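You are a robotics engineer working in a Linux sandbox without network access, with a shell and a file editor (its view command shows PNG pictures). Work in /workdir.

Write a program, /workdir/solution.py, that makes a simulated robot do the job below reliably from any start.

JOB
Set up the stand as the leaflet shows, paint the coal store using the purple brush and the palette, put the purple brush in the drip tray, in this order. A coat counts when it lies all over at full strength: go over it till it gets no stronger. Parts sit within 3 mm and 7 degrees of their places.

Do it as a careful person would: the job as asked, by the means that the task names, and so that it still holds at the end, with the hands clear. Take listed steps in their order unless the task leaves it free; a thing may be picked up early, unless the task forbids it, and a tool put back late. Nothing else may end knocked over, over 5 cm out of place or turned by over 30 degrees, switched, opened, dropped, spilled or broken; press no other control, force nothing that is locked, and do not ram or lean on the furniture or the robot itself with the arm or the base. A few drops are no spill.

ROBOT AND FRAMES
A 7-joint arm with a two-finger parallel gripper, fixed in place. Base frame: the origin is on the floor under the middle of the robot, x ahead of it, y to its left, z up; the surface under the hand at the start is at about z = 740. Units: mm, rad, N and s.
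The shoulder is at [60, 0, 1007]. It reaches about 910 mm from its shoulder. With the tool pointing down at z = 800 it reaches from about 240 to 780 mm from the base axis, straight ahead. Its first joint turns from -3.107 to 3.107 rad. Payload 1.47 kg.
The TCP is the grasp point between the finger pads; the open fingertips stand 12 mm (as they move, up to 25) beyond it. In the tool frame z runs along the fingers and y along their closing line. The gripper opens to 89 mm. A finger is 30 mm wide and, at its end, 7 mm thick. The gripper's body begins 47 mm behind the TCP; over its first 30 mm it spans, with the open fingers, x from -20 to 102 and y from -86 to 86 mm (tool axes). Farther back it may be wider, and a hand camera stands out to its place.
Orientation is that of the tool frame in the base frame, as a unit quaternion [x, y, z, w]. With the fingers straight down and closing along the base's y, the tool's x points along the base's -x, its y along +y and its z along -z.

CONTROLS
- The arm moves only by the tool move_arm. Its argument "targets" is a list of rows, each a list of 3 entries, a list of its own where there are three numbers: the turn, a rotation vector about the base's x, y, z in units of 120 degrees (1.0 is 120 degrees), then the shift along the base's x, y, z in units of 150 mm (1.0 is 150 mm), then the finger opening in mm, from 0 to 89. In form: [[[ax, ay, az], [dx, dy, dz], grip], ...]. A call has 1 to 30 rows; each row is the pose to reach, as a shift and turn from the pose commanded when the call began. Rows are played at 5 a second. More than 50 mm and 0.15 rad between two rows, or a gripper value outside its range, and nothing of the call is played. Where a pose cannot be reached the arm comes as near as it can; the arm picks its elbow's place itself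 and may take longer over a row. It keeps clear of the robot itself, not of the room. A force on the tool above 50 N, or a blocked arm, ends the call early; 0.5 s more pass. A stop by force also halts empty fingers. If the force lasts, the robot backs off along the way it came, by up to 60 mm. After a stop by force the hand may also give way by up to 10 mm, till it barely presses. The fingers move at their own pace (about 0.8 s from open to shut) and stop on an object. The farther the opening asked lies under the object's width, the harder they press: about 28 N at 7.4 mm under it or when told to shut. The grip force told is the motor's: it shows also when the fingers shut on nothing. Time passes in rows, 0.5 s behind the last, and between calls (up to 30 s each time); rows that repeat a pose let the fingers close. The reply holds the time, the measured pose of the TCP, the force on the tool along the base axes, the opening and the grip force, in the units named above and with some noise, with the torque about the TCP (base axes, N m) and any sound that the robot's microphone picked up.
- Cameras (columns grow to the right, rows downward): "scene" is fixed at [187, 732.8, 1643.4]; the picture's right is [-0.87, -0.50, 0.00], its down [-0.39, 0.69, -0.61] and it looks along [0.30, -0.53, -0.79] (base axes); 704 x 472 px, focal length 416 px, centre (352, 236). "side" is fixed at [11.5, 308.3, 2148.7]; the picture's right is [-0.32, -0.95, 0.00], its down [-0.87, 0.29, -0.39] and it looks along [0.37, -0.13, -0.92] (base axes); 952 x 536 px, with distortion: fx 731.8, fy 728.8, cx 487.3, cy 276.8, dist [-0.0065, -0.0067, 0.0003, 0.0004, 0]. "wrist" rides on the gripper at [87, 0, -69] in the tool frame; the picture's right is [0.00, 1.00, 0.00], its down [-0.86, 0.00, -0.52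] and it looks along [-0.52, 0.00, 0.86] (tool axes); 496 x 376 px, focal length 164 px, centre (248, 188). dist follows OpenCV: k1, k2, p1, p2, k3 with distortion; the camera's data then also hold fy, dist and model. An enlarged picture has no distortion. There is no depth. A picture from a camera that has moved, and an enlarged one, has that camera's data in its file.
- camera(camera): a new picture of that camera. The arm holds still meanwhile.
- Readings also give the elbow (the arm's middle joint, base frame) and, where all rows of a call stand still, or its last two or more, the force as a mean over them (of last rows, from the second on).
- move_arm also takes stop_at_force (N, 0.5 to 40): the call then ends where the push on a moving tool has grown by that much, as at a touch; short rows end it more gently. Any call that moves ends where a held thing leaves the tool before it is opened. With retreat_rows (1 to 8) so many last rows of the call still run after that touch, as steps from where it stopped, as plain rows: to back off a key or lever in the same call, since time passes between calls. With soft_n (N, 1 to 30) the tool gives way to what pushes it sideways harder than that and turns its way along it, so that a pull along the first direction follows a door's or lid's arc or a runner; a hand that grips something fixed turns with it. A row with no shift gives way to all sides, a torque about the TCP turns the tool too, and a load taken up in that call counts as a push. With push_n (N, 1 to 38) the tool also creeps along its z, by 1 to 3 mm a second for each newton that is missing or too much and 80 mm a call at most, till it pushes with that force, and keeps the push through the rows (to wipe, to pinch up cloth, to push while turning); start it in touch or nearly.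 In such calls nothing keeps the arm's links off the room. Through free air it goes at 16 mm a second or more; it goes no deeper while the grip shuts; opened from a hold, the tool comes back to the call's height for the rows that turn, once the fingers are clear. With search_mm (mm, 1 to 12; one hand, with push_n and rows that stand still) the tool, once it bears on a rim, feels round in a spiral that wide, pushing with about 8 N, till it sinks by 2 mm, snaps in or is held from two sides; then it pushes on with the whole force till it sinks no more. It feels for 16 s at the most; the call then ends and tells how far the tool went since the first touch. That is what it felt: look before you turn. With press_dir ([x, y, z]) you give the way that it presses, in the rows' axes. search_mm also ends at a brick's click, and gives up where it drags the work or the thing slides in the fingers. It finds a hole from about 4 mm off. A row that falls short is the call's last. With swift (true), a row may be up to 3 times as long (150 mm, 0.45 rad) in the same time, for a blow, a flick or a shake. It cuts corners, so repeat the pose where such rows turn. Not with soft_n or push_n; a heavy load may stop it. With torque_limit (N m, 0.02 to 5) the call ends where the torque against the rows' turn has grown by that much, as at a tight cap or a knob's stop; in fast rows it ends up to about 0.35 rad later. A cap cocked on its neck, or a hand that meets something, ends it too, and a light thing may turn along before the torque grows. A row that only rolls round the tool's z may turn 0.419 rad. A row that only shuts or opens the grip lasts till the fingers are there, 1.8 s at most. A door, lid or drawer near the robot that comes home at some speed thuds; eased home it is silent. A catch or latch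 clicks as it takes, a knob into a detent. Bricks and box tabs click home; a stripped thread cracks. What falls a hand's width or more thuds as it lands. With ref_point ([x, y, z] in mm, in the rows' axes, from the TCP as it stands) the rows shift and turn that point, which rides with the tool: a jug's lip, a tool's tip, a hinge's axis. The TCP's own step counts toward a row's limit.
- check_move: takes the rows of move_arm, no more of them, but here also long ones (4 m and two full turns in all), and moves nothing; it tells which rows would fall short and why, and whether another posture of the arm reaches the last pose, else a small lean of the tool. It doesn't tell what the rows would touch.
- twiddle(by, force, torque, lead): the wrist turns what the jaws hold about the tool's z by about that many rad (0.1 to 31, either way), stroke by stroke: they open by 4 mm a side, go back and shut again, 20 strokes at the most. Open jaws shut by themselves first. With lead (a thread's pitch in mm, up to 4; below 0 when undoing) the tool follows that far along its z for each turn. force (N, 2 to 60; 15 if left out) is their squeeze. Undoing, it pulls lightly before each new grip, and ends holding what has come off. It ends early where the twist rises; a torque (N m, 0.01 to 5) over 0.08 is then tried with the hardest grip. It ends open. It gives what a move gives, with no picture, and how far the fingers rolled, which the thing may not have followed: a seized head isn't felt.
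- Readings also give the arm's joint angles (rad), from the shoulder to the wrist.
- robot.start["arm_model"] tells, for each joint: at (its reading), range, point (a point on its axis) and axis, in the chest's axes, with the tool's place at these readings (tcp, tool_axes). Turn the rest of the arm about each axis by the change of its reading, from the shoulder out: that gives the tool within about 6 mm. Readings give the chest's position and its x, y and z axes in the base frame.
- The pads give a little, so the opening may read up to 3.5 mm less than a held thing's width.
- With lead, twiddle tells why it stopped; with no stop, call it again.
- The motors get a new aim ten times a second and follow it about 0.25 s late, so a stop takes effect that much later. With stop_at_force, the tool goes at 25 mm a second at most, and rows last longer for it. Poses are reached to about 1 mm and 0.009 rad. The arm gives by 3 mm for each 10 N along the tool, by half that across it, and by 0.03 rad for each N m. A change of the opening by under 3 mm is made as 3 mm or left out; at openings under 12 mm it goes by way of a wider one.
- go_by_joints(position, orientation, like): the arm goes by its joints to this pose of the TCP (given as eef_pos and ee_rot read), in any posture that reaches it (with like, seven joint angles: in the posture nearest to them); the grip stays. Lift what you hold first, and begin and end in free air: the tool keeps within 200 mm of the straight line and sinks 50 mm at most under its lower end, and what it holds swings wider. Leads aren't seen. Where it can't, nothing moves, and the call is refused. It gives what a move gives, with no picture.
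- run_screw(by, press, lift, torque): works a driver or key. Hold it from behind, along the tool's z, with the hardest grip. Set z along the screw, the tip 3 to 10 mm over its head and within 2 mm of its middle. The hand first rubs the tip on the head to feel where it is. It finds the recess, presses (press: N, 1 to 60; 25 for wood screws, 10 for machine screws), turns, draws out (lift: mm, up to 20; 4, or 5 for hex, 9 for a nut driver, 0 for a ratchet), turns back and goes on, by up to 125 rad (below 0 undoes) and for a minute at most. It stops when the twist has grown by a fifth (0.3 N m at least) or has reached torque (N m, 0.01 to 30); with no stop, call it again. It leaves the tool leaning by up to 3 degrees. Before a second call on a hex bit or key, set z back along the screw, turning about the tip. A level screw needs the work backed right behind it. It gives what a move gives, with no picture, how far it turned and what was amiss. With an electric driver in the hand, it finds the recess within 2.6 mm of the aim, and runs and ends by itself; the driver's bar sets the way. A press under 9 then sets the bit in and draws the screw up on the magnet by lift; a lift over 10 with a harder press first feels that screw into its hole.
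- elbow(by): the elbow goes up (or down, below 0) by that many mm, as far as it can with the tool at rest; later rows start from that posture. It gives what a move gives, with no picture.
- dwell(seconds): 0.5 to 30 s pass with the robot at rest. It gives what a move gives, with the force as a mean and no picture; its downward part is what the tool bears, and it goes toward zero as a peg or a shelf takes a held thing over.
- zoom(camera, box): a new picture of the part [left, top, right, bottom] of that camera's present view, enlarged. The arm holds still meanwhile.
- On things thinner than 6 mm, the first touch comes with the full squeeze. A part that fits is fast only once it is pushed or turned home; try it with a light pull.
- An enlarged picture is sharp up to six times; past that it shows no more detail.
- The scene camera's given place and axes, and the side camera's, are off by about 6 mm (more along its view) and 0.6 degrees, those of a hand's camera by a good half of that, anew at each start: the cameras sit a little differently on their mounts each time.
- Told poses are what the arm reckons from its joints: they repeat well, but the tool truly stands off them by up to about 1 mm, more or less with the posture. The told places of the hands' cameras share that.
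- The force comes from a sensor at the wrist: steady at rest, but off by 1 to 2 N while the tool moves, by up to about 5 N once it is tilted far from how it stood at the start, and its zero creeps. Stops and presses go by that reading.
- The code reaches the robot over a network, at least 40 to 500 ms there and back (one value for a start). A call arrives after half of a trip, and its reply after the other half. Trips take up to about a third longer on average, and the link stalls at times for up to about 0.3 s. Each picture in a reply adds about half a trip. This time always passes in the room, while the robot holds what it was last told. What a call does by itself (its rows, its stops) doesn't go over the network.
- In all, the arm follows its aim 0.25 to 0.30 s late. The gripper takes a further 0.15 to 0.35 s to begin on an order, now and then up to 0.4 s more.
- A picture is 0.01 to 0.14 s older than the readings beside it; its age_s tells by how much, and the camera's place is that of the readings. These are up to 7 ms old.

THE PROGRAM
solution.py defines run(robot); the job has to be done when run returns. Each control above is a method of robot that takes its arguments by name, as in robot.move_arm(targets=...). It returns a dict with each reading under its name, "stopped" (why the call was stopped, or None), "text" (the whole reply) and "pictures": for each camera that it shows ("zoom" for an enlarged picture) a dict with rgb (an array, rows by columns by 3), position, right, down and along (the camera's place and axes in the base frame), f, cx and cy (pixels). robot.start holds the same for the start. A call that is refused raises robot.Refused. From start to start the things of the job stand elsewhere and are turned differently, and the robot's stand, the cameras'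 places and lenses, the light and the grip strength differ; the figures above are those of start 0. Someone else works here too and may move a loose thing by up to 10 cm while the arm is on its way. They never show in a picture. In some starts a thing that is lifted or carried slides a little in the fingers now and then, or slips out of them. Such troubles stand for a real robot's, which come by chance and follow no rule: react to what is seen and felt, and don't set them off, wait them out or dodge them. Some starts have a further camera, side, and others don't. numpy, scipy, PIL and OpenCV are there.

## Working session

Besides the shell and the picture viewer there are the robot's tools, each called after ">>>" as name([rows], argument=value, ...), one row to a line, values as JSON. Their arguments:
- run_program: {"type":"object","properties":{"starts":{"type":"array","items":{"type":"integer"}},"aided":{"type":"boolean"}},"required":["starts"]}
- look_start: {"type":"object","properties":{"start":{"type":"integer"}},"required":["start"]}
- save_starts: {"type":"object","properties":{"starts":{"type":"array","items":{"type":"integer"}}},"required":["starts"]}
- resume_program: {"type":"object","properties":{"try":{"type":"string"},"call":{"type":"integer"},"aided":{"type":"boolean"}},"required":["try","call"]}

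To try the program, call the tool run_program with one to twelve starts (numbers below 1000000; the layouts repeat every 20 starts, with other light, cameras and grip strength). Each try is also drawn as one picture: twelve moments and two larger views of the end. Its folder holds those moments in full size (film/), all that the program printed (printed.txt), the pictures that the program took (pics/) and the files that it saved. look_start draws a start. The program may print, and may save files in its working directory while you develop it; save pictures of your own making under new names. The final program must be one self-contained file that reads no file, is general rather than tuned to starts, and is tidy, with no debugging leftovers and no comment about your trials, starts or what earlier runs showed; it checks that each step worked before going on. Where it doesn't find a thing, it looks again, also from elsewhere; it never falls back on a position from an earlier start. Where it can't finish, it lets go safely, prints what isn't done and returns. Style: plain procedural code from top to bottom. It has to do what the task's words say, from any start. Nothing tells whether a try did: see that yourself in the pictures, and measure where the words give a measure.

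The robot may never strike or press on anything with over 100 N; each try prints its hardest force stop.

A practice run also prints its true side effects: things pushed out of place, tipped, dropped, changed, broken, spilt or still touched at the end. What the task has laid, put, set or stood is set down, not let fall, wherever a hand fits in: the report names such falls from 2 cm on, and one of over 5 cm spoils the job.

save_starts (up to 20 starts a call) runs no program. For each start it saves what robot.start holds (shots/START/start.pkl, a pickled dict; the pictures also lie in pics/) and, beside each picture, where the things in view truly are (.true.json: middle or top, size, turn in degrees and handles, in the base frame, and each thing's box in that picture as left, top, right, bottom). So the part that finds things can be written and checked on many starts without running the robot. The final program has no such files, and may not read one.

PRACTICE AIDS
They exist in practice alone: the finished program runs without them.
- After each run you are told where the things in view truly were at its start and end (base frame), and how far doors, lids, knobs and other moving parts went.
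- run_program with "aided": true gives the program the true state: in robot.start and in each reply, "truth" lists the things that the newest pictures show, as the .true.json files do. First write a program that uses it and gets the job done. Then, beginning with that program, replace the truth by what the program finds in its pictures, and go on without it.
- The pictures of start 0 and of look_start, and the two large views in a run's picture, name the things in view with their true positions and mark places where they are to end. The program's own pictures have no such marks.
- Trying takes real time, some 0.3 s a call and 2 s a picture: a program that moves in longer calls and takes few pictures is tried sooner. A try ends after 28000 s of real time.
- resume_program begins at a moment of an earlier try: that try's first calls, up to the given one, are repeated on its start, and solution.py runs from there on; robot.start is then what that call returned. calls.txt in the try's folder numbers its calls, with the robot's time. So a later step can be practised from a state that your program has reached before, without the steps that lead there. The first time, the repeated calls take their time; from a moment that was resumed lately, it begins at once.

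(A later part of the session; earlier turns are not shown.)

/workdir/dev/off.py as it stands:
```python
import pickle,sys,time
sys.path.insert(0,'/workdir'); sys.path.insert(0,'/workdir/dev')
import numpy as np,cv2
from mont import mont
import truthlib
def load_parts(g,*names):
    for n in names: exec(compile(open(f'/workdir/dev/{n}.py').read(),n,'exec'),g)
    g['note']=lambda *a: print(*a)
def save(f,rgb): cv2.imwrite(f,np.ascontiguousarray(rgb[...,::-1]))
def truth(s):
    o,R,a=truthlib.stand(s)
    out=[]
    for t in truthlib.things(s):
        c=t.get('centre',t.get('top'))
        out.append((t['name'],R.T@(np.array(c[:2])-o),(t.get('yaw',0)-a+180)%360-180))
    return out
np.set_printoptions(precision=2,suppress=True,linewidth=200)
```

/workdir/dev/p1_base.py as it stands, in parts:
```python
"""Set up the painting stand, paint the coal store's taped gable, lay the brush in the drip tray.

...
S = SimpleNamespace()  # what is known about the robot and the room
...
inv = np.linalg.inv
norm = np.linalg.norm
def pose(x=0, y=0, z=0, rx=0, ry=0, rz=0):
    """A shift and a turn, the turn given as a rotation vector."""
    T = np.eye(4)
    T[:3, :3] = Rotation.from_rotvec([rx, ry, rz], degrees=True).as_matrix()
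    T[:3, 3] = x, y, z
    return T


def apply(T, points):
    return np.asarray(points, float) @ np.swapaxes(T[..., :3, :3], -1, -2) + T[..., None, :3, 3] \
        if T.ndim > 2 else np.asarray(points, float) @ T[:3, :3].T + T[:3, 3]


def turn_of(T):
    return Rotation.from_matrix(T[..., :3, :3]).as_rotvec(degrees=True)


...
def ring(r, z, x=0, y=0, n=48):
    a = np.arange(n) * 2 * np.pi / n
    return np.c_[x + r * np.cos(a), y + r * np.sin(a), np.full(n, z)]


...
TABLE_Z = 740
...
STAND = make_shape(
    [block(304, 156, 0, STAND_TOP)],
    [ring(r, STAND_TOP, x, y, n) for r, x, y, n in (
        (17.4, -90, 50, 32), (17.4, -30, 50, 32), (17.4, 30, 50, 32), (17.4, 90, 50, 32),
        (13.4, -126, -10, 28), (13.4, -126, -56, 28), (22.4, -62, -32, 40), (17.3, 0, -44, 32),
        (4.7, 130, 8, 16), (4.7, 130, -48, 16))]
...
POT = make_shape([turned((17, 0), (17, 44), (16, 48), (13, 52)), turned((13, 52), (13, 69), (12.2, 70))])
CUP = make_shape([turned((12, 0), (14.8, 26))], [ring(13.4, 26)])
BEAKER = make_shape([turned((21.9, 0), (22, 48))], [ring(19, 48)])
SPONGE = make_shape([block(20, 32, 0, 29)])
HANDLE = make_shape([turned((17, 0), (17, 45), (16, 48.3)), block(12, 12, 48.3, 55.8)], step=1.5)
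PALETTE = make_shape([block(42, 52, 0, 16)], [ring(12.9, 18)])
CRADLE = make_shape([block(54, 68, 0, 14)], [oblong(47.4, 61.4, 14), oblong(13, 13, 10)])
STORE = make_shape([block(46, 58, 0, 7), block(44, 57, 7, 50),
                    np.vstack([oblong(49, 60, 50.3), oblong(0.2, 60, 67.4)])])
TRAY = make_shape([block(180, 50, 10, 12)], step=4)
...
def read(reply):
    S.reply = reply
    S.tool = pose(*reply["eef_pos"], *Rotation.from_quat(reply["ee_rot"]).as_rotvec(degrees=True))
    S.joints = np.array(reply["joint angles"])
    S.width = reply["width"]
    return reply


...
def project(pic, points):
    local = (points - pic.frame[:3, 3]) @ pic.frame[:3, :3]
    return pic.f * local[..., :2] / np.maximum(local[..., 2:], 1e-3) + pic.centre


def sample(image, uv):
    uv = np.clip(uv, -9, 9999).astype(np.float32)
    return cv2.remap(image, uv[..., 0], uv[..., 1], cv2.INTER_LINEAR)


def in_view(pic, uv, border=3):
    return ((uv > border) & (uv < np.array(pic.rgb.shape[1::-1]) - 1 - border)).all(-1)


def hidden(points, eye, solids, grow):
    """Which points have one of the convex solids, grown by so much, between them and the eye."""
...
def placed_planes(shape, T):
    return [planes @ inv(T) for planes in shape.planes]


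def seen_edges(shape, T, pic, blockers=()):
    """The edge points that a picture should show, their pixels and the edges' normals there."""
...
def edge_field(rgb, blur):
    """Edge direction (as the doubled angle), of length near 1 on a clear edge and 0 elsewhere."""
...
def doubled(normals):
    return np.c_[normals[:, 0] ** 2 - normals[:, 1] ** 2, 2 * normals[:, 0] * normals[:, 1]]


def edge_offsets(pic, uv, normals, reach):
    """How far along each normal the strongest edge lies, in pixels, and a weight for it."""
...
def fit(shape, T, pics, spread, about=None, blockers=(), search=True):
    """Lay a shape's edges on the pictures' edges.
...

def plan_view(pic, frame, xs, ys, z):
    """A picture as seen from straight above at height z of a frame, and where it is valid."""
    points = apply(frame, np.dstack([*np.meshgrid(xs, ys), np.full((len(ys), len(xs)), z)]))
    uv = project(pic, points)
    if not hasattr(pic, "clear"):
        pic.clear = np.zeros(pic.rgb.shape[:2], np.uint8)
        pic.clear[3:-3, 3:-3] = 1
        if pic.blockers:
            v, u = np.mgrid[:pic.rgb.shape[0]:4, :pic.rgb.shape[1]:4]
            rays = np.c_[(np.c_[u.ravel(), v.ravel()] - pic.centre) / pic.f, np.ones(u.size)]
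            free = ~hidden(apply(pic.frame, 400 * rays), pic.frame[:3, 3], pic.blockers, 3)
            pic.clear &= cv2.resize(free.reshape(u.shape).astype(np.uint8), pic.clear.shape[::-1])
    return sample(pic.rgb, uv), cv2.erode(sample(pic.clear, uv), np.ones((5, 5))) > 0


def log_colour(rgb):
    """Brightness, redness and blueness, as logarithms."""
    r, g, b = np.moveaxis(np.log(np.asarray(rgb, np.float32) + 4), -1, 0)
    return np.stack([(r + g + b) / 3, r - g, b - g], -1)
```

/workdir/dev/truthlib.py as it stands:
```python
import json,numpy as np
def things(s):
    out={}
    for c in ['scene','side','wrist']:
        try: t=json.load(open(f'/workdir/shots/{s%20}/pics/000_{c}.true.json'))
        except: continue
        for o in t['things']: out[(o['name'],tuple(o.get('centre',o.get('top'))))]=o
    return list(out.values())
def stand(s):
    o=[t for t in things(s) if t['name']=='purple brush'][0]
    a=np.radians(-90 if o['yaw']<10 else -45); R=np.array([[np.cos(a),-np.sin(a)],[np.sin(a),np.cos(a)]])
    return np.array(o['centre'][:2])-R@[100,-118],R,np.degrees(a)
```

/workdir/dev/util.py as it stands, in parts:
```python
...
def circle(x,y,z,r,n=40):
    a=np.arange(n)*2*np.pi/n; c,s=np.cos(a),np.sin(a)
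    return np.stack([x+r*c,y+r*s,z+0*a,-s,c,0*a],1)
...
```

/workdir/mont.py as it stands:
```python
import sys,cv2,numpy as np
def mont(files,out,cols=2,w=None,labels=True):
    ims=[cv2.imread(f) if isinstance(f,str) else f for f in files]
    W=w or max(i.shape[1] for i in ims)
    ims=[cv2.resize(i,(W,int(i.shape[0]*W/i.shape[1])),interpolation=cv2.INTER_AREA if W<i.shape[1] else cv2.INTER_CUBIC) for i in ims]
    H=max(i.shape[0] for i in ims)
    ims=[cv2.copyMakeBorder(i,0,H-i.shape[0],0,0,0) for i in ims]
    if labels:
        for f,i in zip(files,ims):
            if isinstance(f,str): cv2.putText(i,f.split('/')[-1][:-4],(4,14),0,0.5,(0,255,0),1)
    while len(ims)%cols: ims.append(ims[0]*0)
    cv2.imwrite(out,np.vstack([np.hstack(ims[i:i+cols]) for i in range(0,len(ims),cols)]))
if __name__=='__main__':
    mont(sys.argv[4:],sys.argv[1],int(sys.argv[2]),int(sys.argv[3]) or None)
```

View /workdir/pics/mos.png

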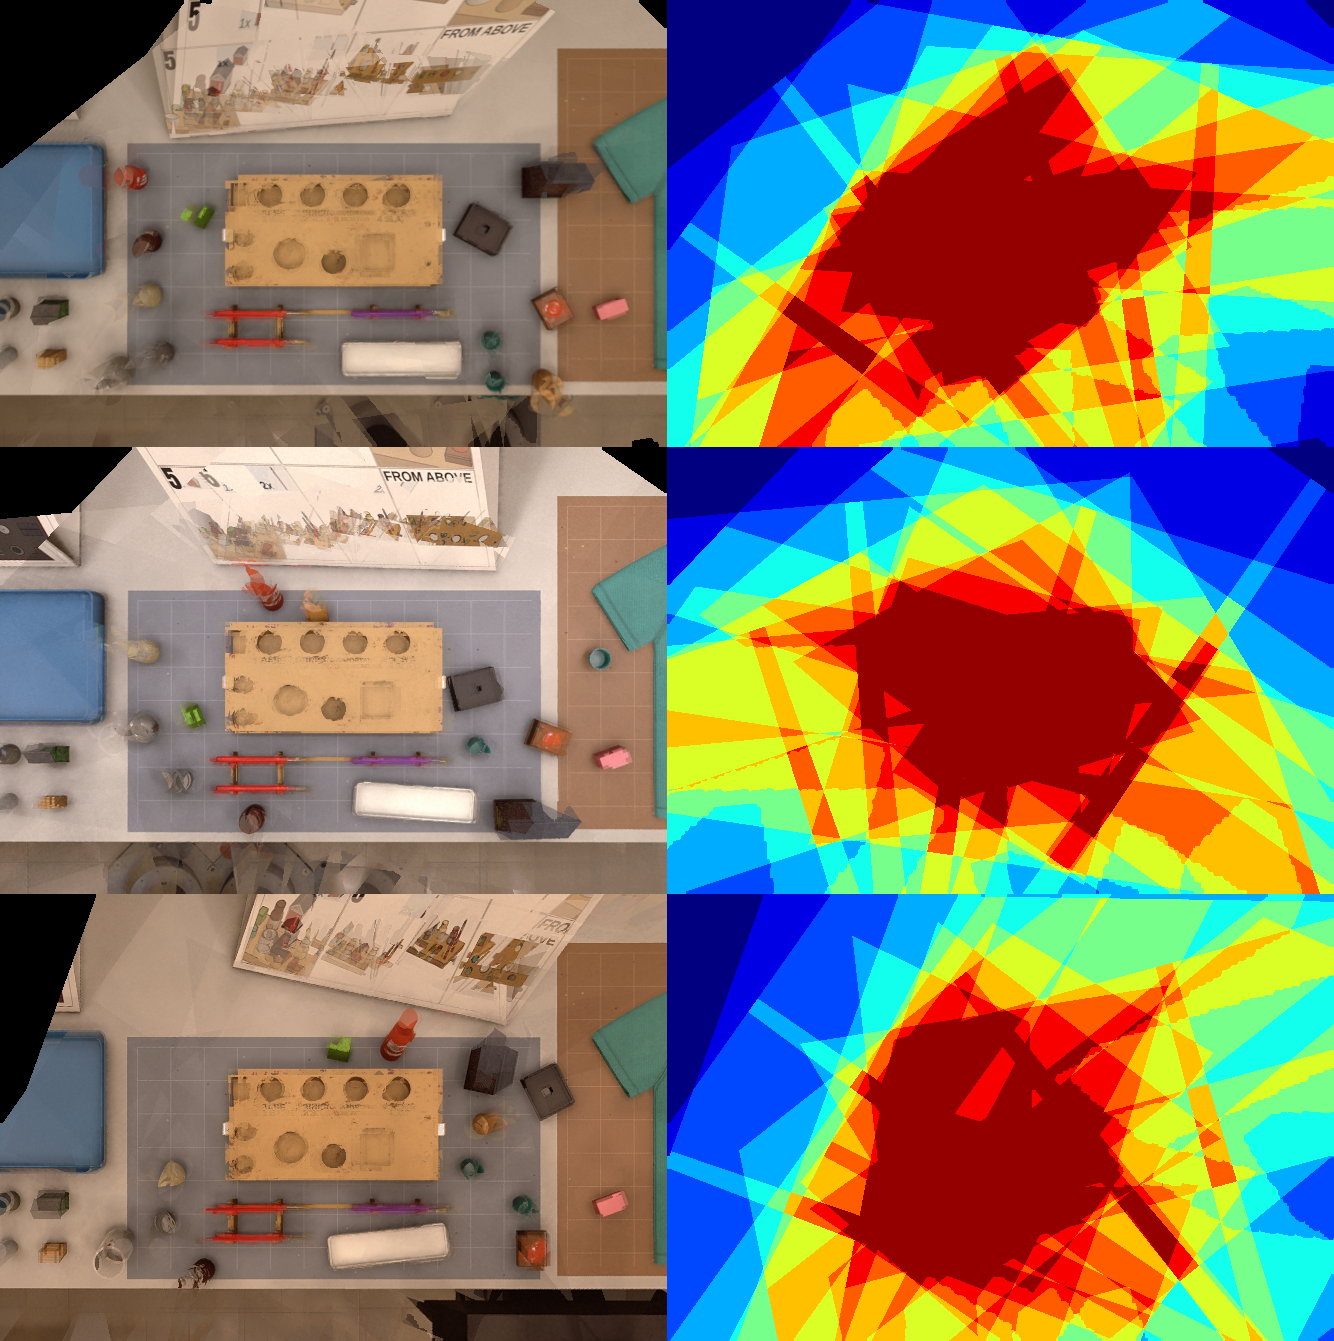

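```bash
cd /workdir && python3 - <<'E'
import re
p='dev/p1_base.py'; s=open(p).read()
a=s.index('def plan_view('); b=s.index('def log_colour')
s=s[:a]+'''def plan_view(pic, frame, xs, ys, z):
    """A picture as seen from straight above at height z of a frame, and where it is valid."""
    if not hasattr(pic, "clear"):
        pic.clear = np.zeros(pic.rgb.shape[:2], np.uint8)
        pic.clear[3:-3, 3:-3] = 1
        if pic.blockers:
            v, u = np.mgrid[:pic.rgb.shape[0]:4, :pic.rgb.shape[1]:4]
            rays = np.c_[(np.c_[u.ravel(), v.ravel()] - pic.centre) / pic.f, np.ones(u.size)]
            free = ~hidden(apply(pic.frame, 400 * rays), pic.frame[:3, 3], pic.blockers, 3)
            pic.clear &= cv2.resize(free.reshape(u.shape).astype(np.uint8), pic.clear.shape[::-1])
    grid = (inv(pic.frame) @ frame @ pose(xs[0], ys[0], z))[:3, [0, 1, 3]] * [xs[1] - xs[0], ys[1] - ys[0], 1]
    lens = np.array([[pic.f, 0, pic.centre[0]], [0, pic.f, pic.centre[1]], [0, 0, 1]])
    image, clear = (cv2.warpPerspective(a, lens @ grid, (len(xs), len(ys)), flags=cv2.INTER_LINEAR | cv2.WARP_INVERSE_MAP)
                    for a in (pic.rgb, pic.clear))
    ahead = np.add.outer(grid[2, 1] * np.arange(len(ys)), grid[2, 0] * np.arange(len(xs))) > -grid[2, 2]
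    return image, (cv2.erode(clear, np.ones((5, 5))) > 0) & ahead


'''+s[b:]
open(p,'w').write(s)
E
cat > dev/t_col.py <<'E'
from off import *
load_parts(globals(),'p1_base','p2_stand')
def colour_at(pics,T,points):
    vals=[]
    P=apply(T,points)
    for pic in pics:
        uv=project(pic,P); ok=in_view(pic,uv)&~hidden(P,pic.frame[:3,3],pic.blockers,2)
        if ok.any(): vals.append(sample(pic.rgb,uv[ok][None])[0])
    return np.median(log_colour(np.vstack(vals)),0)
spec={'brown':ring(7,70),'red paint':ring(7,70),'cream':ring(7,70),'grey':ring(7,70),'cup':ring(13.5,24),'beaker':ring(20.5,48),'sponge':ring(6,29),'handle':ring(12,48),'palette':ring(6,18),'cradle':ring(17,10),'store':ring(12,58),'tray':ring(12,4)}
res={k:[] for k in spec}
for s in range(20):
    d=pickle.load(open(f'/workdir/sv/{s}.pkl','rb'))
    wood=colour_at(d['pics'],d['stand'],np.c_[np.linspace(-140,140,50),np.full(50,-72),np.full(50,22)])
    print(s,wood)
    for n,xy,yaw in truth(s):
        for k in spec:
            if k in n: res[k].append(colour_at(d['pics'],d['stand']@pose(*xy),spec[k])-wood)
for k,v in res.items(): v=np.array(v); print(k,len(v),np.median(v,0),v.min(0),v.max(0))
E
cd dev && python3 t_col.py
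```

```text
0 [ 4.99  0.29 -0.46]
1 [ 5.16  0.28 -0.42]
2 [ 4.89  0.33 -0.45]
3 [ 4.9   0.26 -0.44]
4 [ 4.98  0.29 -0.43]
5 [ 5.12  0.26 -0.37]
6 [ 5.    0.29 -0.42]
7 [ 5.    0.33 -0.46]
8 [ 4.89  0.34 -0.46]
9 [ 4.95  0.3  -0.41]
10 [ 4.88  0.29 -0.48]
11 [ 4.97  0.33 -0.51]
12 [ 4.93  0.27 -0.39]
13 [ 5.04  0.27 -0.39]
14 [ 4.9   0.34 -0.46]
15 [ 4.95  0.27 -0.41]
16 [ 4.92  0.35 -0.5 ]
17 [ 4.97  0.31 -0.41]
18 [ 5.1   0.29 -0.4 ]
19 [ 4.98  0.32 -0.48]
brown 20 [-0.88  0.27  0.14] [-1.01  0.06  0.02] [-0.53  0.4   0.25]
red paint 20 [-0.5   0.59  0.04] [-0.7   0.5  -0.13] [-0.34  0.76  0.12]
cream 20 [ 0.27 -0.14  0.15] [ 0.14 -0.22  0.12] [ 0.36 -0.13  0.17]
grey 20 [-0.16 -0.18  0.37] [-0.29 -0.19  0.35] [-0.06 -0.17  0.39]
cup 40 [-0.57 -0.57  0.33] [-0.71 -0.66  0.3 ] [-0.28 -0.45  0.35]
beaker 20 [ 0.26 -0.19  0.34] [-0.05 -0.19  0.31] [ 0.34 -0.16  0.36]
sponge 20 [-0.24 -0.48 -0.6 ] [-0.35 -0.49 -0.66] [-0.19 -0.46 -0.54]
handle 20 [-0.11  0.05  0.01] [-0.21  0.03 -0.02] [-0.06  0.06  0.05]
palette 20 [-0.54  0.64 -0.24] [-0.72  0.19 -0.36] [0.02 0.69 0.24]
cradle 20 [-0.72 -0.09  0.32] [-0.91 -0.11  0.3 ] [-0.58 -0.05  0.33]
store 20 [-0.73 -0.16  0.43] [-0.81 -0.19  0.41] [-0.61 -0.14  0.46]
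tray 20 [ 0.37 -0.19  0.33] [ 0.32 -0.28  0.3 ] [ 0.42 -0.18  0.36]
```

```bash
cd /workdir && cat > dev/p3_parts.py <<'E'

# ---------------------------------------------------------------- finding the parts

def part(name, shape, place, level, probe, colour, yaws=(0,)):
    """A part: its place in the stand, the height of its outline, a ring on it and that ring's colour."""
    return SimpleNamespace(name=name, shape=shape, place=place, level=level, probe=probe, colour=np.array(colour),
                           yaws=yaws, T=None, seated=False)


def part_list():
    """The parts in the leaflet's order. Colours are given against the stand's wood."""
    half_turn = range(0, 180, 4)
    return [
        part("brown pot", POT, (-90, 50), 69, ring(7, 70), (-0.85, 0.26, 0.14)),
        part("red pot", POT, (-30, 50), 69, ring(7, 70), (-0.5, 0.6, 0.03)),
        part("cream pot", POT, (30, 50), 69, ring(7, 70), (0.27, -0.14, 0.15)),
        part("grey pot", POT, (90, 50), 69, ring(7, 70), (-0.16, -0.18, 0.37)),
        part("handle", HANDLE, (0, -44), 46, ring(12, 48), (-0.11, 0.05, 0.01)),
        part("palette", PALETTE, (62, -32), 16, ring(7, 18), (-0.54, 0.6, -0.2), half_turn),
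        part("beaker", BEAKER, (-62, -32), 48, ring(20.5, 48), (0.24, -0.19, 0.34)),
        part("sponge", SPONGE, (-134, 50), 29, ring(6, 29), (-0.24, -0.48, -0.6), half_turn),
        part("first cup", CUP, (-126, -10), 26, ring(13, 24), (-0.55, -0.57, 0.33)),
        part("second cup", CUP, (-126, -56), 26, ring(13, 24), (-0.55, -0.57, 0.33)),
        part("cradle", CRADLE, (0, -44), 14, ring(17, 10), (-0.72, -0.09, 0.32), half_turn),
        part("coal store", STORE, (0, -44), 52, ring(12, 58), (-0.73, -0.16, 0.43), half_turn),
        part("drip tray", TRAY, None, 12, ring(12, 4), (0.37, -0.19, 0.33), half_turn)]


def colour_at(pics, points, blockers=()):
    """The median colour of some points in the pictures that show them."""
    seen = []
    for pic in pics:
        uv = project(pic, points)
        keep = in_view(pic, uv) & ~hidden(points, pic.frame[:3, 3], [*pic.blockers, *blockers], 1)
        seen.append(sample(pic.rgb, uv[None])[0, keep])
    seen = np.vstack(seen)
    return np.median(log_colour(seen), axis=0) if len(seen) else np.full(3, 9.0)


def colour_gap(colour, item):
    return norm((colour - S.wood - item.colour) * [0.4, 1, 1], axis=-1)


def layer(pics, xs, ys, z):
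    """The edges and the colours that the pictures agree on at one height."""
    field, colour, count = 0, 0, 0
    for pic in pics:
        image, valid = plan_view(pic, S.stand, xs, ys, z)
        if valid.any():
            weight = valid[..., None].astype(np.float32)
            field, colour, count = field + edge_field(image, 0.7) * weight, colour + image * weight, count + weight
    return field / (count + 0.5), log_colour(colour / np.maximum(count, 1))


def candidates(item, field, colour, xs, ys):
    """The poses where a part's outline and colour fit a layer best."""
    step = xs[1] - xs[0]
    E = item.shape.edges
    E = E[(abs(E[:, 2] - item.level) < 2.5) & (abs(E[:, 5]) < 0.6) & ((E[:, 12] > 0) | (abs(E[:, 5]) < 0.01))]
    half = int(norm(E[:, :2], axis=1).max() / step) + 2

    def spread_over(image, points, weights):
        kernel = np.zeros((2 * half + 1,) * 2, np.float32)
        np.add.at(kernel, tuple(np.rint(points[:, 1::-1] / step + half).astype(int).T), weights / len(points))
        return cv2.filter2D(np.ascontiguousarray(image), -1, kernel)

    scores = []
    for yaw in item.yaws:
        points, along = apply(pose(rz=yaw), E[:, :3]), apply(pose(rz=yaw + 90), E[:, 3:6])
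        scores.append(sum(spread_over(field[..., k], points, doubled(along)[:, k]) for k in (0, 1)))
    mean = np.dstack([spread_over(colour[..., k], item.probe, 1) for k in range(3)])
    score = np.max(scores, axis=0) - np.maximum(colour_gap(mean, item) - 0.08, 0)
    found = []
    for _ in range(5):
        _, best, _, (i, j) = cv2.minMaxLoc(score)
        if best > 0.05:
            found.append((best, S.stand @ pose(xs[i], ys[j], rz=item.yaws[np.argmax([s[j, i] for s in scores])])))
        cv2.circle(score, (i, j), int(15 / step), -1, -1)
    return found
E
cat > dev/t_det.py <<'E'
from off import *
load_parts(globals(),'p1_base','p2_stand','p3_parts')
key={'brown pot':'brown','red pot':'red paint','cream pot':'cream','grey pot':'grey','first cup':'cup','second cup':'cup','coal store':'store','drip tray':'tray'}
for s in map(int,sys.argv[1:]):
    t0=time.time()
    d=pickle.load(open(f'/workdir/sv/{s}.pkl','rb')); S.stand=d['stand']; pics=d['pics']
    S.wood=colour_at(pics,apply(S.stand,np.linspace([-140,-72,22],[140,-72,22])))
    xs=np.arange(-460,480,1.5); ys=np.arange(-290,300,1.5); L={}
    tr=truth(s); out=[]
    for it in part_list():
        if it.name=='second cup': continue
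        if it.level not in L: L[it.level]=layer(pics,xs,ys,it.level)
        c=candidates(it,*L[it.level],xs,ys)
        tt=[xy for n,xy,y in tr if key.get(it.name,it.name) in n]
        good=[sc for sc,T in c if min(norm((inv(S.stand)@T)[:2,3]-xy) for xy in tt)<5]
        bad=[sc for sc,T in c if min(norm((inv(S.stand)@T)[:2,3]-xy) for xy in tt)>=5]
        out.append(f"{it.name[:5]} {min(good) if len(good)==len(tt) else -1:.2f}/{max(bad+[0]):.2f}")
    print(s,' '.join(out),round(time.time()-t0,1))
E
cd dev && python3 t_det.py $(seq 0 19)
```

```text
0 brown 0.66/0.42 red p 0.73/0.30 cream 0.86/0.35 grey  0.55/0.66 handl 0.49/0.29 palet 0.50/0.00 beake 0.77/0.28 spong 0.75/0.00 first 0.69/0.31 cradl 0.62/0.36 coal  0.39/0.23 drip  0.85/0.62 15.0
1 brown 0.68/0.54 red p 0.77/0.33 cream 0.81/0.46 grey  0.65/0.61 handl 0.63/0.27 palet 0.51/0.09 beake 0.82/0.31 spong 0.65/0.00 first 0.73/0.20 cradl 0.64/0.38 coal  0.45/0.24 drip  0.77/0.62 16.2
2 brown 0.70/0.34 red p 0.63/0.44 cream 0.86/0.44 grey  0.65/0.67 handl 0.61/0.27 palet 0.70/0.00 beake 0.81/0.24 spong 0.67/0.16 first 0.73/0.13 cradl 0.68/0.36 coal  0.43/0.22 drip  0.83/0.62 16.7
3 brown 0.60/0.48 red p 0.76/0.43 cream 0.82/0.37 grey  0.58/0.63 handl 0.50/0.24 palet 0.54/0.00 beake 0.82/0.24 spong 0.66/0.13 first 0.70/0.14 cradl 0.60/0.35 coal  0.55/0.23 drip  0.84/0.61 17.0
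4 brown 0.64/0.54 red p 0.79/0.35 cream 0.85/0.45 grey  0.64/0.65 handl 0.52/0.22 palet 0.64/0.00 beake 0.83/0.23 spong 0.66/0.00 first 0.76/0.13 cradl 0.67/0.34 coal  0.45/0.21 drip  0.80/0.61 16.9
5 brown 0.68/0.44 red p 0.73/0.34 cream 0.85/0.46 grey  0.64/0.64 handl 0.54/0.27 palet 0.56/0.00 beake 0.80/0.25 spong 0.73/0.00 first 0.73/0.16 cradl 0.68/0.37 coal  0.43/0.23 drip  0.84/0.64 15.9
6 brown 0.70/0.49 red p 0.76/0.35 cream 0.78/0.45 grey  0.66/0.59 handl 0.58/0.27 palet 0.66/0.00 beake 0.81/0.28 spong 0.75/0.12 first 0.69/0.16 cradl 0.66/0.36 coal  0.47/0.33 drip  0.83/0.61 16.6
7 brown 0.67/0.53 red p 0.79/0.41 cream 0.86/0.44 grey  0.64/0.67 handl 0.57/0.24 palet 0.59/0.00 beake 0.77/0.23 spong 0.68/0.14 first 0.74/0.13 cradl 0.70/0.36 coal  0.45/0.25 drip  0.78/0.59 14.7
8 brown 0.69/0.52 red p 0.78/0.36 cream 0.87/0.46 grey  0.66/0.68 handl 0.57/0.31 palet 0.50/0.00 beake 0.83/0.28 spong 0.64/0.00 first 0.69/0.25 cradl 0.59/0.33 coal  0.42/0.22 drip  0.84/0.61 16.9
9 brown 0.67/0.47 red p 0.80/0.34 cream 0.85/0.38 grey  0.57/0.63 handl 0.53/0.28 palet 0.50/0.00 beake 0.78/0.29 spong 0.68/0.00 first 0.71/0.25 cradl 0.62/0.36 coal  0.41/0.22 drip  0.77/0.59 14.8
10 brown 0.66/0.34 red p 0.67/0.32 cream 0.80/0.42 grey  0.62/0.60 handl 0.58/0.27 palet 0.65/0.00 beake 0.77/0.23 spong 0.72/0.00 first 0.70/0.27 cradl 0.65/0.34 coal  0.49/0.28 drip  0.84/0.61 15.3
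11 brown 0.71/0.31 red p 0.68/0.39 cream 0.76/0.42 grey  0.61/0.56 handl 0.44/0.27 palet 0.29/0.07 beake 0.80/0.23 spong 0.68/0.00 first 0.71/0.22 cradl 0.62/0.35 coal  0.40/0.21 drip  0.76/0.58 15.0
12 brown 0.60/0.42 red p 0.75/0.43 cream 0.85/0.54 grey  0.73/0.64 handl 0.52/0.33 palet 0.62/0.00 beake 0.77/0.32 spong 0.66/0.00 first 0.73/0.25 cradl 0.62/0.35 coal  0.47/0.25 drip  0.80/0.62 13.2
13 brown 0.67/0.50 red p 0.76/0.36 cream 0.85/0.51 grey  0.69/0.64 handl 0.43/0.30 palet 0.58/0.00 beake 0.74/0.29 spong 0.54/0.00 first 0.74/0.13 cradl 0.63/0.37 coal  0.56/0.29 drip  0.78/0.58 13.1
14 brown 0.54/0.48 red p 0.73/0.29 cream 0.73/0.37 grey  0.58/0.53 handl 0.56/0.25 palet 0.47/0.00 beake 0.78/0.29 spong 0.62/0.00 first 0.71/0.25 cradl 0.64/0.33 coal  0.33/0.19 drip  0.78/0.58 14.8
15 brown 0.70/0.44 red p 0.73/0.35 cream 0.84/0.47 grey  0.68/0.64 handl 0.55/0.24 palet 0.70/0.06 beake 0.81/0.24 spong 0.72/0.00 first 0.68/0.18 cradl 0.62/0.35 coal  0.48/0.29 drip  0.74/0.55 13.3
16 brown 0.66/0.43 red p 0.76/0.41 cream 0.83/0.51 grey  0.70/0.64 handl 0.59/0.32 palet 0.61/0.06 beake 0.71/0.32 spong 0.70/0.00 first 0.72/0.21 cradl 0.64/0.34 coal  0.45/0.26 drip  0.76/0.57 15.5
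17 brown 0.66/0.47 red p 0.78/0.35 cream 0.85/0.54 grey  0.74/0.64 handl 0.59/0.34 palet 0.70/0.00 beake 0.81/0.31 spong 0.73/0.00 first 0.74/0.13 cradl 0.65/0.35 coal  0.40/0.19 drip  0.84/0.60 13.6
18 brown 0.74/0.54 red p 0.83/0.44 cream 0.83/0.39 grey  0.60/0.62 handl 0.60/0.27 palet 0.65/0.07 beake 0.80/0.25 spong 0.73/0.00 first 0.74/0.18 cradl 0.69/0.36 coal  0.43/0.29 drip  0.78/0.57 15.4
19 brown 0.67/0.42 red p 0.77/0.39 cream 0.81/0.36 grey  0.58/0.60 handl 0.58/0.29 palet 0.67/0.00 beake 0.85/0.29 spong 0.74/0.00 first 0.73/0.15 cradl 0.68/0.35 coal  0.48/0.23 drip  0.78/0.58 13.8
```

```bash
cd /workdir && cat >> dev/p3_parts.py <<'E'


def best_views(pics, shape, T, count=4):
    """The pictures that show the most of a shape, and show it largest."""
    worth = [len(seen_edges(shape, T, pic)[0]) * (pic.f / norm((pic.frame - T)[:3, 3])) ** 0.5
             if in_view(pic, project(pic, T[:3, 3]), -60) else 0 for pic in pics]
    return [pics[i] for i in np.argsort(worth)[::-1][:count] if worth[i] > 0]


def blockers_of(item):
    """What may hide a part: the stand and the other parts."""
    return [planes for other in S.parts if other is not item and other.T is not None
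            for planes in placed_planes(other.shape, other.T)]


def judge(item, T, pics, reach=4):
    """Fit a part that stands upright near T; return the pose and how well it fits in shape and colour."""
    pics = best_views(pics, item.shape, T)
    if not pics:
        return T, 0
    T, share = fit(item.shape, T, pics, (reach, reach, 0.7, 0, 0, 1.5 * reach * (len(item.yaws) > 1)), blockers=blockers_of(item))
    return T, share - max(0, colour_gap(colour_at(pics, apply(T, item.probe)), item) - 0.1)
E
cat > dev/t_det2.py <<'E'
from off import *
load_parts(globals(),'p1_base','p2_stand','p3_parts')
key={'brown pot':'brown','red pot':'red paint','cream pot':'cream','grey pot':'grey','first cup':'cup','second cup':'cup','coal store':'store','drip tray':'tray'}
for s in map(int,sys.argv[1:]):
    t0=time.time()
    d=pickle.load(open(f'/workdir/sv/{s}.pkl','rb')); S.stand=d['stand']; pics=d['pics']
    S.wood=colour_at(pics,apply(S.stand,np.linspace([-140,-72,22],[140,-72,22])))
    xs=np.arange(-460,480,1.5); ys=np.arange(-290,300,1.5); L={}
    tr=truth(s); out=[]; S.parts=part_list()
    for it in S.parts:
        if it.name=='second cup': continue
        if it.level not in L: L[it.level]=layer(pics,xs,ys,it.level)
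        c=candidates(it,*L[it.level],xs,ys)
        c=[judge(it,T,pics)[::-1] for sc,T in c[:3]]
        tt=[xy for n,xy,y in tr if key.get(it.name,it.name) in n]
        good=[sc for sc,T in c if min(norm((inv(S.stand)@T)[:2,3]-xy) for xy in tt)<3]
        bad=[sc for sc,T in c if min(norm((inv(S.stand)@T)[:2,3]-xy) for xy in tt)>=3]
        out.append(f"{it.name[:5]} {min(good) if len(good)>=len(tt) else -1:.2f}/{max(bad+[0]):.2f}")
    print(s,' '.join(out),round(time.time()-t0,1),flush=True)
E
cd dev && (OMP_NUM_THREADS=1 python3 t_det2.py $(seq 0 9) > /tmp/a.txt & OMP_NUM_THREADS=1 python3 t_det2.py $(seq 10 19) > /tmp/b.txt; wait; cat /tmp/a.txt /tmp/b.txt)
```

```text
0 brown 0.61/0.35 red p 0.67/0.25 cream 0.84/0.42 grey  0.62/0.67 handl 0.77/0.46 palet 0.57/0.00 beake 0.76/0.18 spong 0.78/0.00 first 0.76/0.27 cradl 0.67/0.38 coal  0.63/0.47 drip  0.93/0.85 18.6
1 brown 0.70/0.52 red p 0.72/0.36 cream 0.88/0.48 grey  0.64/0.71 handl 0.71/0.45 palet 0.17/0.10 beake 0.85/0.30 spong 0.77/0.00 first 0.72/0.38 cradl 0.75/0.46 coal  0.76/0.55 drip  0.93/0.83 22.9
2 brown 0.71/0.35 red p 0.71/0.42 cream 0.86/0.52 grey  0.71/0.68 handl 0.74/0.43 palet 0.66/0.00 beake 0.86/0.35 spong 0.86/0.30 first 0.79/0.21 cradl 0.82/0.52 coal  0.78/0.46 drip  0.93/0.84 23.1
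3 brown 0.69/0.56 red p 0.79/0.47 cream 0.82/0.49 grey  0.69/0.65 handl 0.77/0.53 palet 0.72/0.00 beake 0.90/0.33 spong 0.86/0.40 first 0.69/0.30 cradl 0.66/0.43 coal  0.67/0.39 drip  0.92/0.82 21.7
4 brown 0.72/0.42 red p 0.77/0.49 cream 0.81/0.56 grey  0.73/0.63 handl 0.71/0.47 palet 0.73/0.00 beake 0.90/0.24 spong 0.74/0.00 first 0.72/0.23 cradl 0.75/0.44 coal  0.68/0.40 drip  0.92/0.84 22.2
5 brown 0.71/0.45 red p 0.73/0.37 cream 0.82/0.55 grey  0.72/0.62 handl 0.67/0.46 palet 0.74/0.00 beake 0.84/0.31 spong 0.77/0.00 first 0.74/0.29 cradl 0.74/0.53 coal  0.78/0.53 drip  0.92/0.87 22.0
6 brown 0.78/0.55 red p 0.80/0.47 cream 0.81/0.55 grey  0.74/0.64 handl 0.70/0.43 palet 0.72/0.00 beake 0.94/0.28 spong 0.86/0.60 first 0.68/0.40 cradl 0.80/0.63 coal  0.72/0.31 drip  0.93/0.84 26.7
7 brown 0.75/0.53 red p 0.71/0.49 cream 0.84/0.51 grey  0.69/0.66 handl 0.68/0.47 palet 0.56/0.00 beake 0.81/0.25 spong 0.88/0.12 first 0.79/0.25 cradl 0.69/0.51 coal  0.67/0.48 drip  0.91/0.84 22.1
8 brown 0.76/0.42 red p 0.66/0.47 cream 0.84/0.54 grey  0.72/0.68 handl 0.67/0.49 palet 0.41/0.00 beake 0.89/0.27 spong 0.73/0.00 first 0.64/0.25 cradl 0.62/0.42 coal  0.72/0.58 drip  0.93/0.84 24.1
9 brown 0.56/0.48 red p 0.72/0.23 cream 0.86/0.44 grey  0.62/0.68 handl 0.72/0.46 palet 0.49/0.00 beake 0.88/0.27 spong 0.85/0.00 first 0.75/0.22 cradl 0.79/0.39 coal  0.64/0.40 drip  0.90/0.82 20.4
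10 brown 0.61/0.34 red p 0.61/0.28 cream 0.82/0.52 grey  0.69/0.65 handl 0.68/0.48 palet 0.50/0.00 beake 0.89/0.26 spong 0.81/0.00 first 0.67/0.26 cradl 0.76/0.41 coal  0.70/0.36 drip  0.92/0.84 18.6
11 brown 0.67/0.39 red p 0.70/0.32 cream 0.84/0.45 grey  0.62/0.67 handl 0.57/0.53 palet 0.21/0.25 beake 0.82/0.37 spong 0.72/0.00 first 0.67/0.34 cradl 0.79/0.42 coal  0.56/0.48 drip  0.78/0.76 21.2
12 brown 0.68/0.53 red p 0.78/0.48 cream 0.84/0.51 grey  0.68/0.65 handl 0.73/0.44 palet 0.63/0.00 beake 0.94/0.32 spong 0.74/0.00 first 0.63/0.24 cradl 0.73/0.50 coal  0.62/0.36 drip  0.90/0.79 20.9
13 brown 0.67/0.50 red p 0.71/0.38 cream 0.78/0.50 grey  0.66/0.59 handl 0.77/0.48 palet 0.69/0.00 beake 0.72/0.30 spong 0.81/0.00 first 0.66/0.21 cradl 0.63/0.43 coal  0.56/0.41 drip  0.94/0.86 21.4
14 brown 0.64/0.45 red p 0.59/0.31 cream 0.59/0.34 grey  -1.00/0.53 handl 0.61/0.34 palet 0.36/0.00 beake 0.76/0.29 spong 0.69/0.00 first 0.71/0.16 cradl -1.00/0.57 coal  0.65/0.42 drip  0.81/0.77 18.7
15 brown 0.72/0.54 red p 0.81/0.38 cream 0.84/0.49 grey  0.67/0.66 handl 0.68/0.45 palet 0.69/0.10 beake 0.89/0.21 spong 0.91/0.00 first 0.59/0.34 cradl 0.79/0.42 coal  0.74/0.34 drip  0.91/0.80 19.4
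16 brown 0.74/0.44 red p 0.76/0.44 cream 0.82/0.56 grey  0.74/0.66 handl 0.67/0.46 palet 0.73/0.04 beake 0.82/0.24 spong 0.86/0.00 first 0.74/0.26 cradl 0.71/0.45 coal  0.73/0.44 drip  0.94/0.84 25.2
17 brown 0.69/0.49 red p 0.76/0.35 cream 0.85/0.58 grey  0.75/0.67 handl 0.69/0.47 palet 0.69/0.00 beake 0.90/0.27 spong 0.76/0.00 first 0.69/0.31 cradl 0.77/0.40 coal  0.68/0.34 drip  0.93/0.85 18.2
18 brown 0.80/0.59 red p 0.78/0.47 cream 0.86/0.44 grey  0.63/0.66 handl 0.65/0.45 palet 0.78/0.13 beake 0.92/0.32 spong 0.90/0.00 first 0.69/0.30 cradl 0.75/0.49 coal  0.74/0.35 drip  0.93/0.84 20.0
19 brown 0.66/0.45 red p 0.74/0.42 cream 0.78/0.48 grey  0.69/0.59 handl 0.75/0.44 palet 0.72/0.00 beake 0.92/0.26 spong 0.70/0.00 first 0.76/0.29 cradl 0.87/0.43 coal  0.73/0.50 drip  0.93/0.84 24.6
```

```bash
cd /workdir && cat >> dev/off.py <<'E'
def overlay(g,shape,T,pic,size=110,k=2,col=(0,255,0),crop=True):
    im=cv2.resize(pic.rgb,None,fx=k,fy=k,interpolation=cv2.INTER_CUBIC)[...,::-1].copy()
    pts,uv,n=g['seen_edges'](shape,T,pic)
    for u,v in uv: cv2.circle(im,(int(((u+.5)*k-.5)*16),int(((v+.5)*k-.5)*16)),10,col,-1,cv2.LINE_AA,4)
    if not crop: return im
    c=(uv.mean(0) if len(uv) else np.array([248,188]))*k
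    return cv2.getRectSubPix(im,(size*k,size*k),(float(c[0]),float(c[1])))
E
cat > dev/t_det3.py <<'E'
from off import *
load_parts(globals(),'p1_base','p2_stand','p3_parts')
ims=[]
for s,name in ((0,'grey pot'),(1,'palette'),(11,'palette'),(14,'grey pot')):
    d=pickle.load(open(f'/workdir/sv/{s}.pkl','rb')); S.stand=d['stand']; pics=d['pics']
    S.wood=colour_at(pics,apply(S.stand,np.linspace([-140,-72,22],[140,-72,22])))
    xs=np.arange(-460,480,1.5); ys=np.arange(-290,300,1.5); S.parts=part_list()
    it=[p for p in S.parts if p.name==name][0]
    c=candidates(it,*layer(pics,xs,ys,it.level),xs,ys)
    for sc,T in c[:2 if 'grey' in name else 1]:
        T,sh=judge(it,T,pics); print(s,name,sc,sh,(inv(S.stand)@T)[:3,3],[xy for n,xy,y in truth(s) if name[:4] in n],colour_at(pics,apply(T,it.probe))-S.wood)
        bv=best_views(pics,it.shape,T)
        ims+=[overlay(globals(),it.shape,T,p,90,3) for p in (bv*4)[:4]]
mont(ims,'/workdir/pics/a.png',8,None)
E
cd dev && python3 t_det3.py
```

```text
0 grey pot 0.6605461508363688 0.6731845701853097 [-274.41  -91.56    0.57] [array([-253., -177.])] [ 0.29 -0.14  0.15]
0 grey pot 0.5536229610443115 0.6190720796585083 [-253.94 -177.62    0.38] [array([-253., -177.])] [-0.24 -0.18  0.36]
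1 palette 0.5099193402509039 0.16899653006285908 [217.65  34.39  -0.06] [array([218.79,  34.74])] [-0.32  0.46  0.07]
11 palette 0.29159133253983216 0.2141772369454289 [187.58 -34.08   0.19] [array([188., -33.])] [-0.28  0.41  0.07]
14 grey pot 0.5829501152038574 0.532497227191925 [-296.27  -53.55    0.44] [array([-294.,  -51.])] [-0.19 -0.18  0.38]
14 grey pot 0.5274493873787364 0.40193611384192784 [-177.63  110.42    0.28] [array([-294.,  -51.])] [ 0.33 -0.15  0.17]
```

View /workdir/pics/a.png

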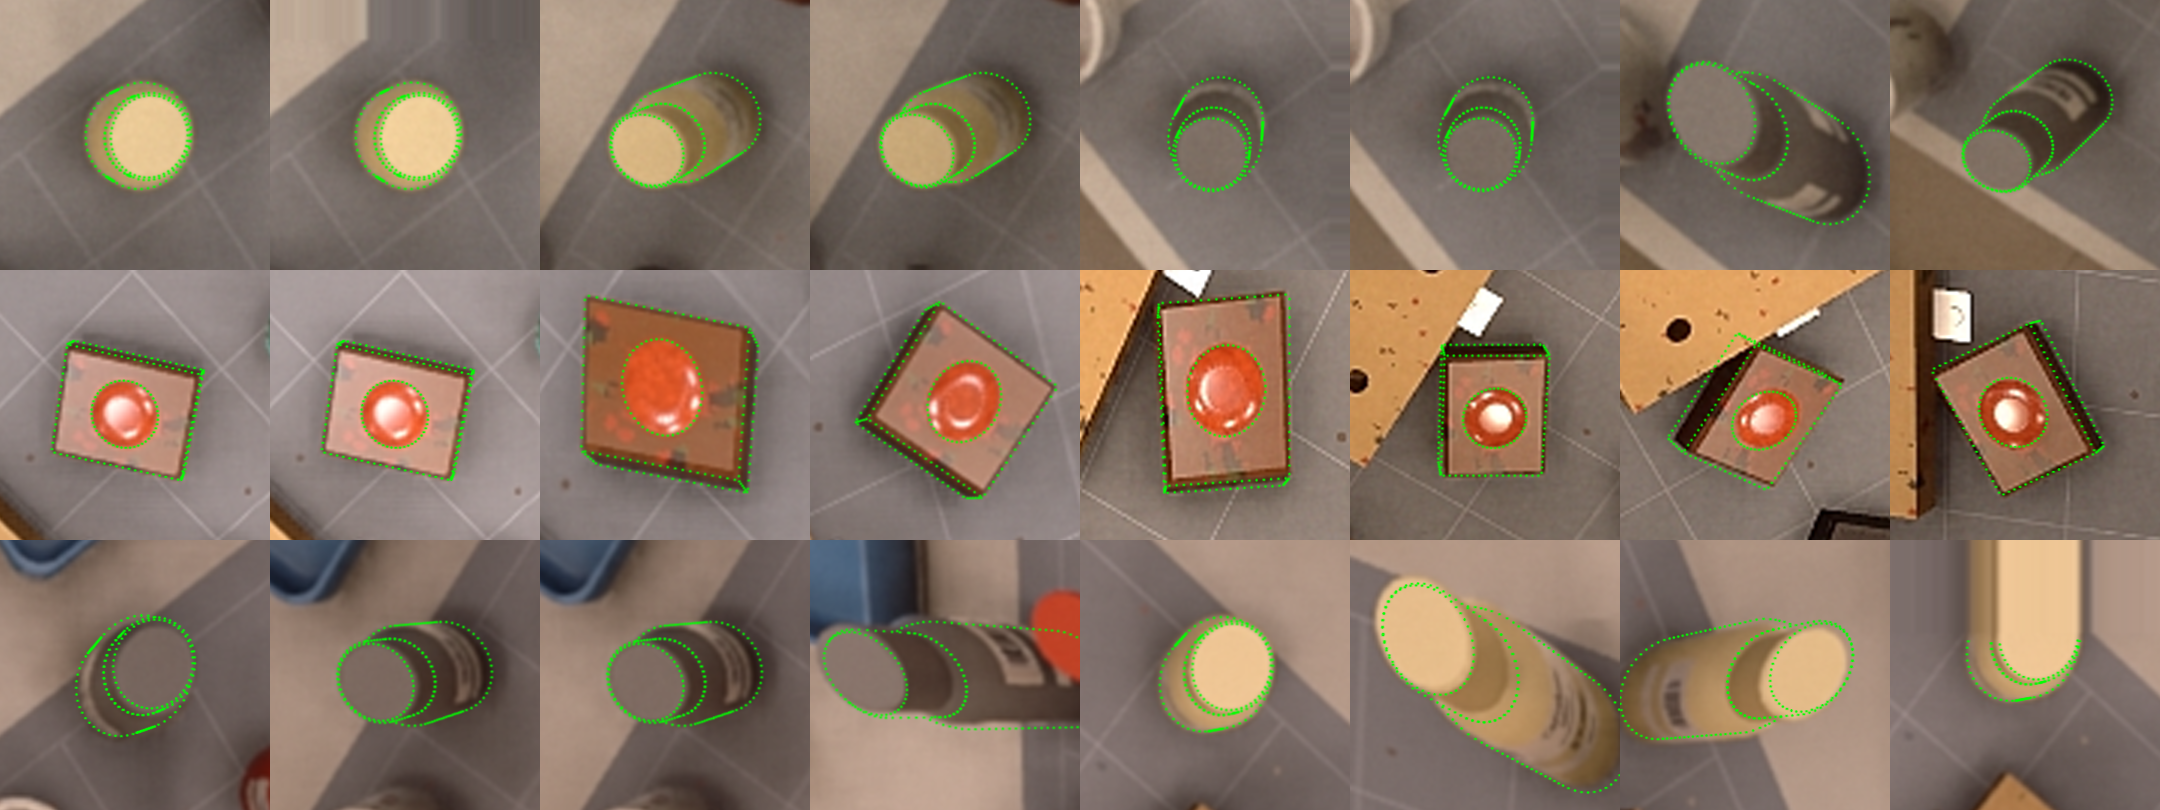

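```bash
cd /workdir && cat > dev/t_cal.py <<'E'
from off import *
load_parts(globals(),'p1_base','p2_stand','p3_parts')
for s in map(int,sys.argv[1:]):
    d=pickle.load(open(f'/workdir/sv/{s}.pkl','rb')); S.stand=d['stand']; S.mount=d['mount']
    pics=d['cal']+[p for p in d['pics'] if len(seen_edges(STAND,S.stand,p)[0])>200]
    st=pickle.load(open(f'/workdir/shots/{s}/start.pkl','rb'))
    marks=[]; per=[]
    for pic in pics:
        T,sh=fit(STAND,S.stand,[pic],(4,4,0,0,0,1)); per.append(np.r_[(inv(S.stand)@T)[:2,3],turn_of(inv(S.stand)@T)[2]])
        points, uv, normals = seen_edges(STAND, T, pic)
        offsets, weights = edge_offsets(pic, uv, normals, 2)
        marks.append((apply(inv(T), points), uv + offsets[:, None] * normals, normals * weights[:, None])); pic.f0=pic.f
    def misfit(x):
        stand = S.stand @ pose(*x[6:9], rz=x[9])
        rows = [[(stand[2, 3] - TABLE_Z) * 2]]
        for pic, (points, uv, normals) in zip(pics, marks):
            pic.frame = pic.tool @ S.mount @ pose(*x[:6]); pic.f=pic.f0*(1+(x[10]/100 if len(x)>10 else 0))
            if len(x)>11: stand=S.stand @ pose(*x[6:9],x[11],x[12],x[9])
            rows.append(((project(pic, apply(stand, points)) - uv) * normals).sum(1))
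        return np.concatenate(rows)
    out=[]
    for n in (10,11,13):
        x = least_squares(misfit, np.zeros(n), loss="soft_l1", f_scale=0.4).x
        out.append(f'{np.median(abs(misfit(x))):.3f}')
    print(s,len(pics),round(st['pictures']['wrist']['f'],1),out,x,'per-view sd',np.std(per,0))
E
cd dev && python3 t_cal.py $(seq 0 19)
```

```text
0 16 164.0 ['0.109', '0.109', '0.104'] [ 0.15  0.16  0.11  0.03 -0.03  0.    0.03 -0.03  0.02 -0.01 -0.01 -0.1   0.06] per-view sd [0.11 0.12 0.02]
1 18 164.0 ['0.118', '0.119', '0.117'] [ 0.14  0.01 -0.37  0.   -0.03  0.    0.02  0.06 -0.18 -0.    0.16  0.06  0.04] per-view sd [0.18 0.09 0.01]
2 16 164.0 ['0.125', '0.125', '0.125'] [ 0.23 -0.21 -0.35 -0.04 -0.02 -0.04  0.    0.04 -0.07  0.02  0.12  0.06 -0.03] per-view sd [0.15 0.17 0.02]
3 18 164.0 ['0.165', '0.154', '0.154'] [ 0.02  0.29 -0.43  0.08  0.03 -0.07 -0.05 -0.   -0.02  0.08  0.28  0.05  0.01] per-view sd [0.41 0.31 0.02]
4 16 164.0 ['0.115', '0.111', '0.108'] [ 0.28 -0.28 -0.47 -0.05 -0.02 -0.05 -0.02  0.03 -0.09  0.03  0.16  0.07 -0.03] per-view sd [0.12 0.18 0.02]
5 18 164.0 ['0.131', '0.126', '0.121'] [ 0.88  0.16 -0.64  0.04 -0.15 -0.04  0.12 -0.06  0.07 -0.03  0.29 -0.08  0.06] per-view sd [0.44 0.22 0.03]
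6 16 164.0 ['0.106', '0.105', '0.103'] [ 0.22 -0.35 -0.49 -0.07 -0.03 -0.02 -0.    0.07 -0.22  0.01  0.14  0.14 -0.05] per-view sd [0.17 0.11 0.02]
7 17 164.0 ['0.126', '0.116', '0.118'] [-0.09 -0.06 -0.53 -0.01  0.    0.02  0.    0.06 -0.16 -0.02  0.23  0.08  0.05] per-view sd [0.11 0.15 0.01]
8 15 164.0 ['0.093', '0.093', '0.089'] [ 0.01 -0.14 -0.14 -0.03  0.01 -0.04 -0.01 -0.01  0.06  0.03  0.02 -0.05 -0.06] per-view sd [0.12 0.17 0.01]
9 15 164.0 ['0.129', '0.129', '0.128'] [-0.05  0.34  0.12  0.07  0.04 -0.02 -0.09 -0.04 -0.01  0.03 -0.01 -0.01  0.  ] per-view sd [0.21 0.23 0.02]
10 15 164.0 ['0.159', '0.154', '0.153'] [-0.88  0.2  -0.59  0.05  0.18 -0.01 -0.11  0.    0.08  0.07  0.28  0.06 -0.08] per-view sd [0.6  0.35 0.02]
11 15 164.0 ['0.188', '0.191', '0.191'] [ 0.3   0.17 -0.14  0.07 -0.16  0.18  0.16  0.02 -0.29 -0.23  0.27 -0.02  0.02] per-view sd [0.27 1.   0.03]
12 15 164.0 ['0.150', '0.150', '0.151'] [ 1.04 -0.35 -0.21 -0.07 -0.19 -0.05  0.15  0.04  0.03 -0.04  0.04 -0.01  0.  ] per-view sd [0.44 0.32 0.03]
13 16 164.0 ['0.168', '0.169', '0.160'] [ 0.16 -0.45 -0.52 -0.08  0.02 -0.1  -0.09  0.09 -0.32  0.1   0.15  0.21 -0.04] per-view sd [0.35 0.33 0.02]
14 16 164.0 ['0.250', '0.254', '0.250'] [-1.91  1.   -0.3   0.21  0.45 -0.11 -0.43 -0.1   0.44  0.33  0.22  0.06  0.02] per-view sd [1.25 1.2  0.07]
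15 16 164.0 ['0.130', '0.126', '0.127'] [-0.2   0.45  0.4   0.08  0.05 -0.03  0.    0.07 -0.12  0.04 -0.1   0.08 -0.01] per-view sd [0.21 0.29 0.02]
16 15 164.0 ['0.110', '0.110', '0.111'] [-0.46  0.21  0.03  0.05  0.04  0.1  -0.    0.02 -0.25 -0.08  0.07  0.09  0.02] per-view sd [0.14 0.32 0.02]
17 17 164.0 ['0.118', '0.118', '0.118'] [-0.13  0.01  0.01  0.    0.01  0.02  0.   -0.   -0.03 -0.01  0.   -0.03  0.01] per-view sd [0.09 0.14 0.01]
18 17 164.0 ['0.154', '0.154', '0.155'] [-0.6  -0.18  0.05 -0.04  0.11 -0.01 -0.02  0.03 -0.05  0.06 -0.05  0.03 -0.01] per-view sd [0.2  0.33 0.02]
19 17 164.0 ['0.119', '0.120', '0.121'] [ 0.13 -0.01 -0.31  0.   -0.07  0.08  0.15 -0.01  0.08 -0.1   0.1   0.03  0.02] per-view sd [0.27 0.39 0.01]
```

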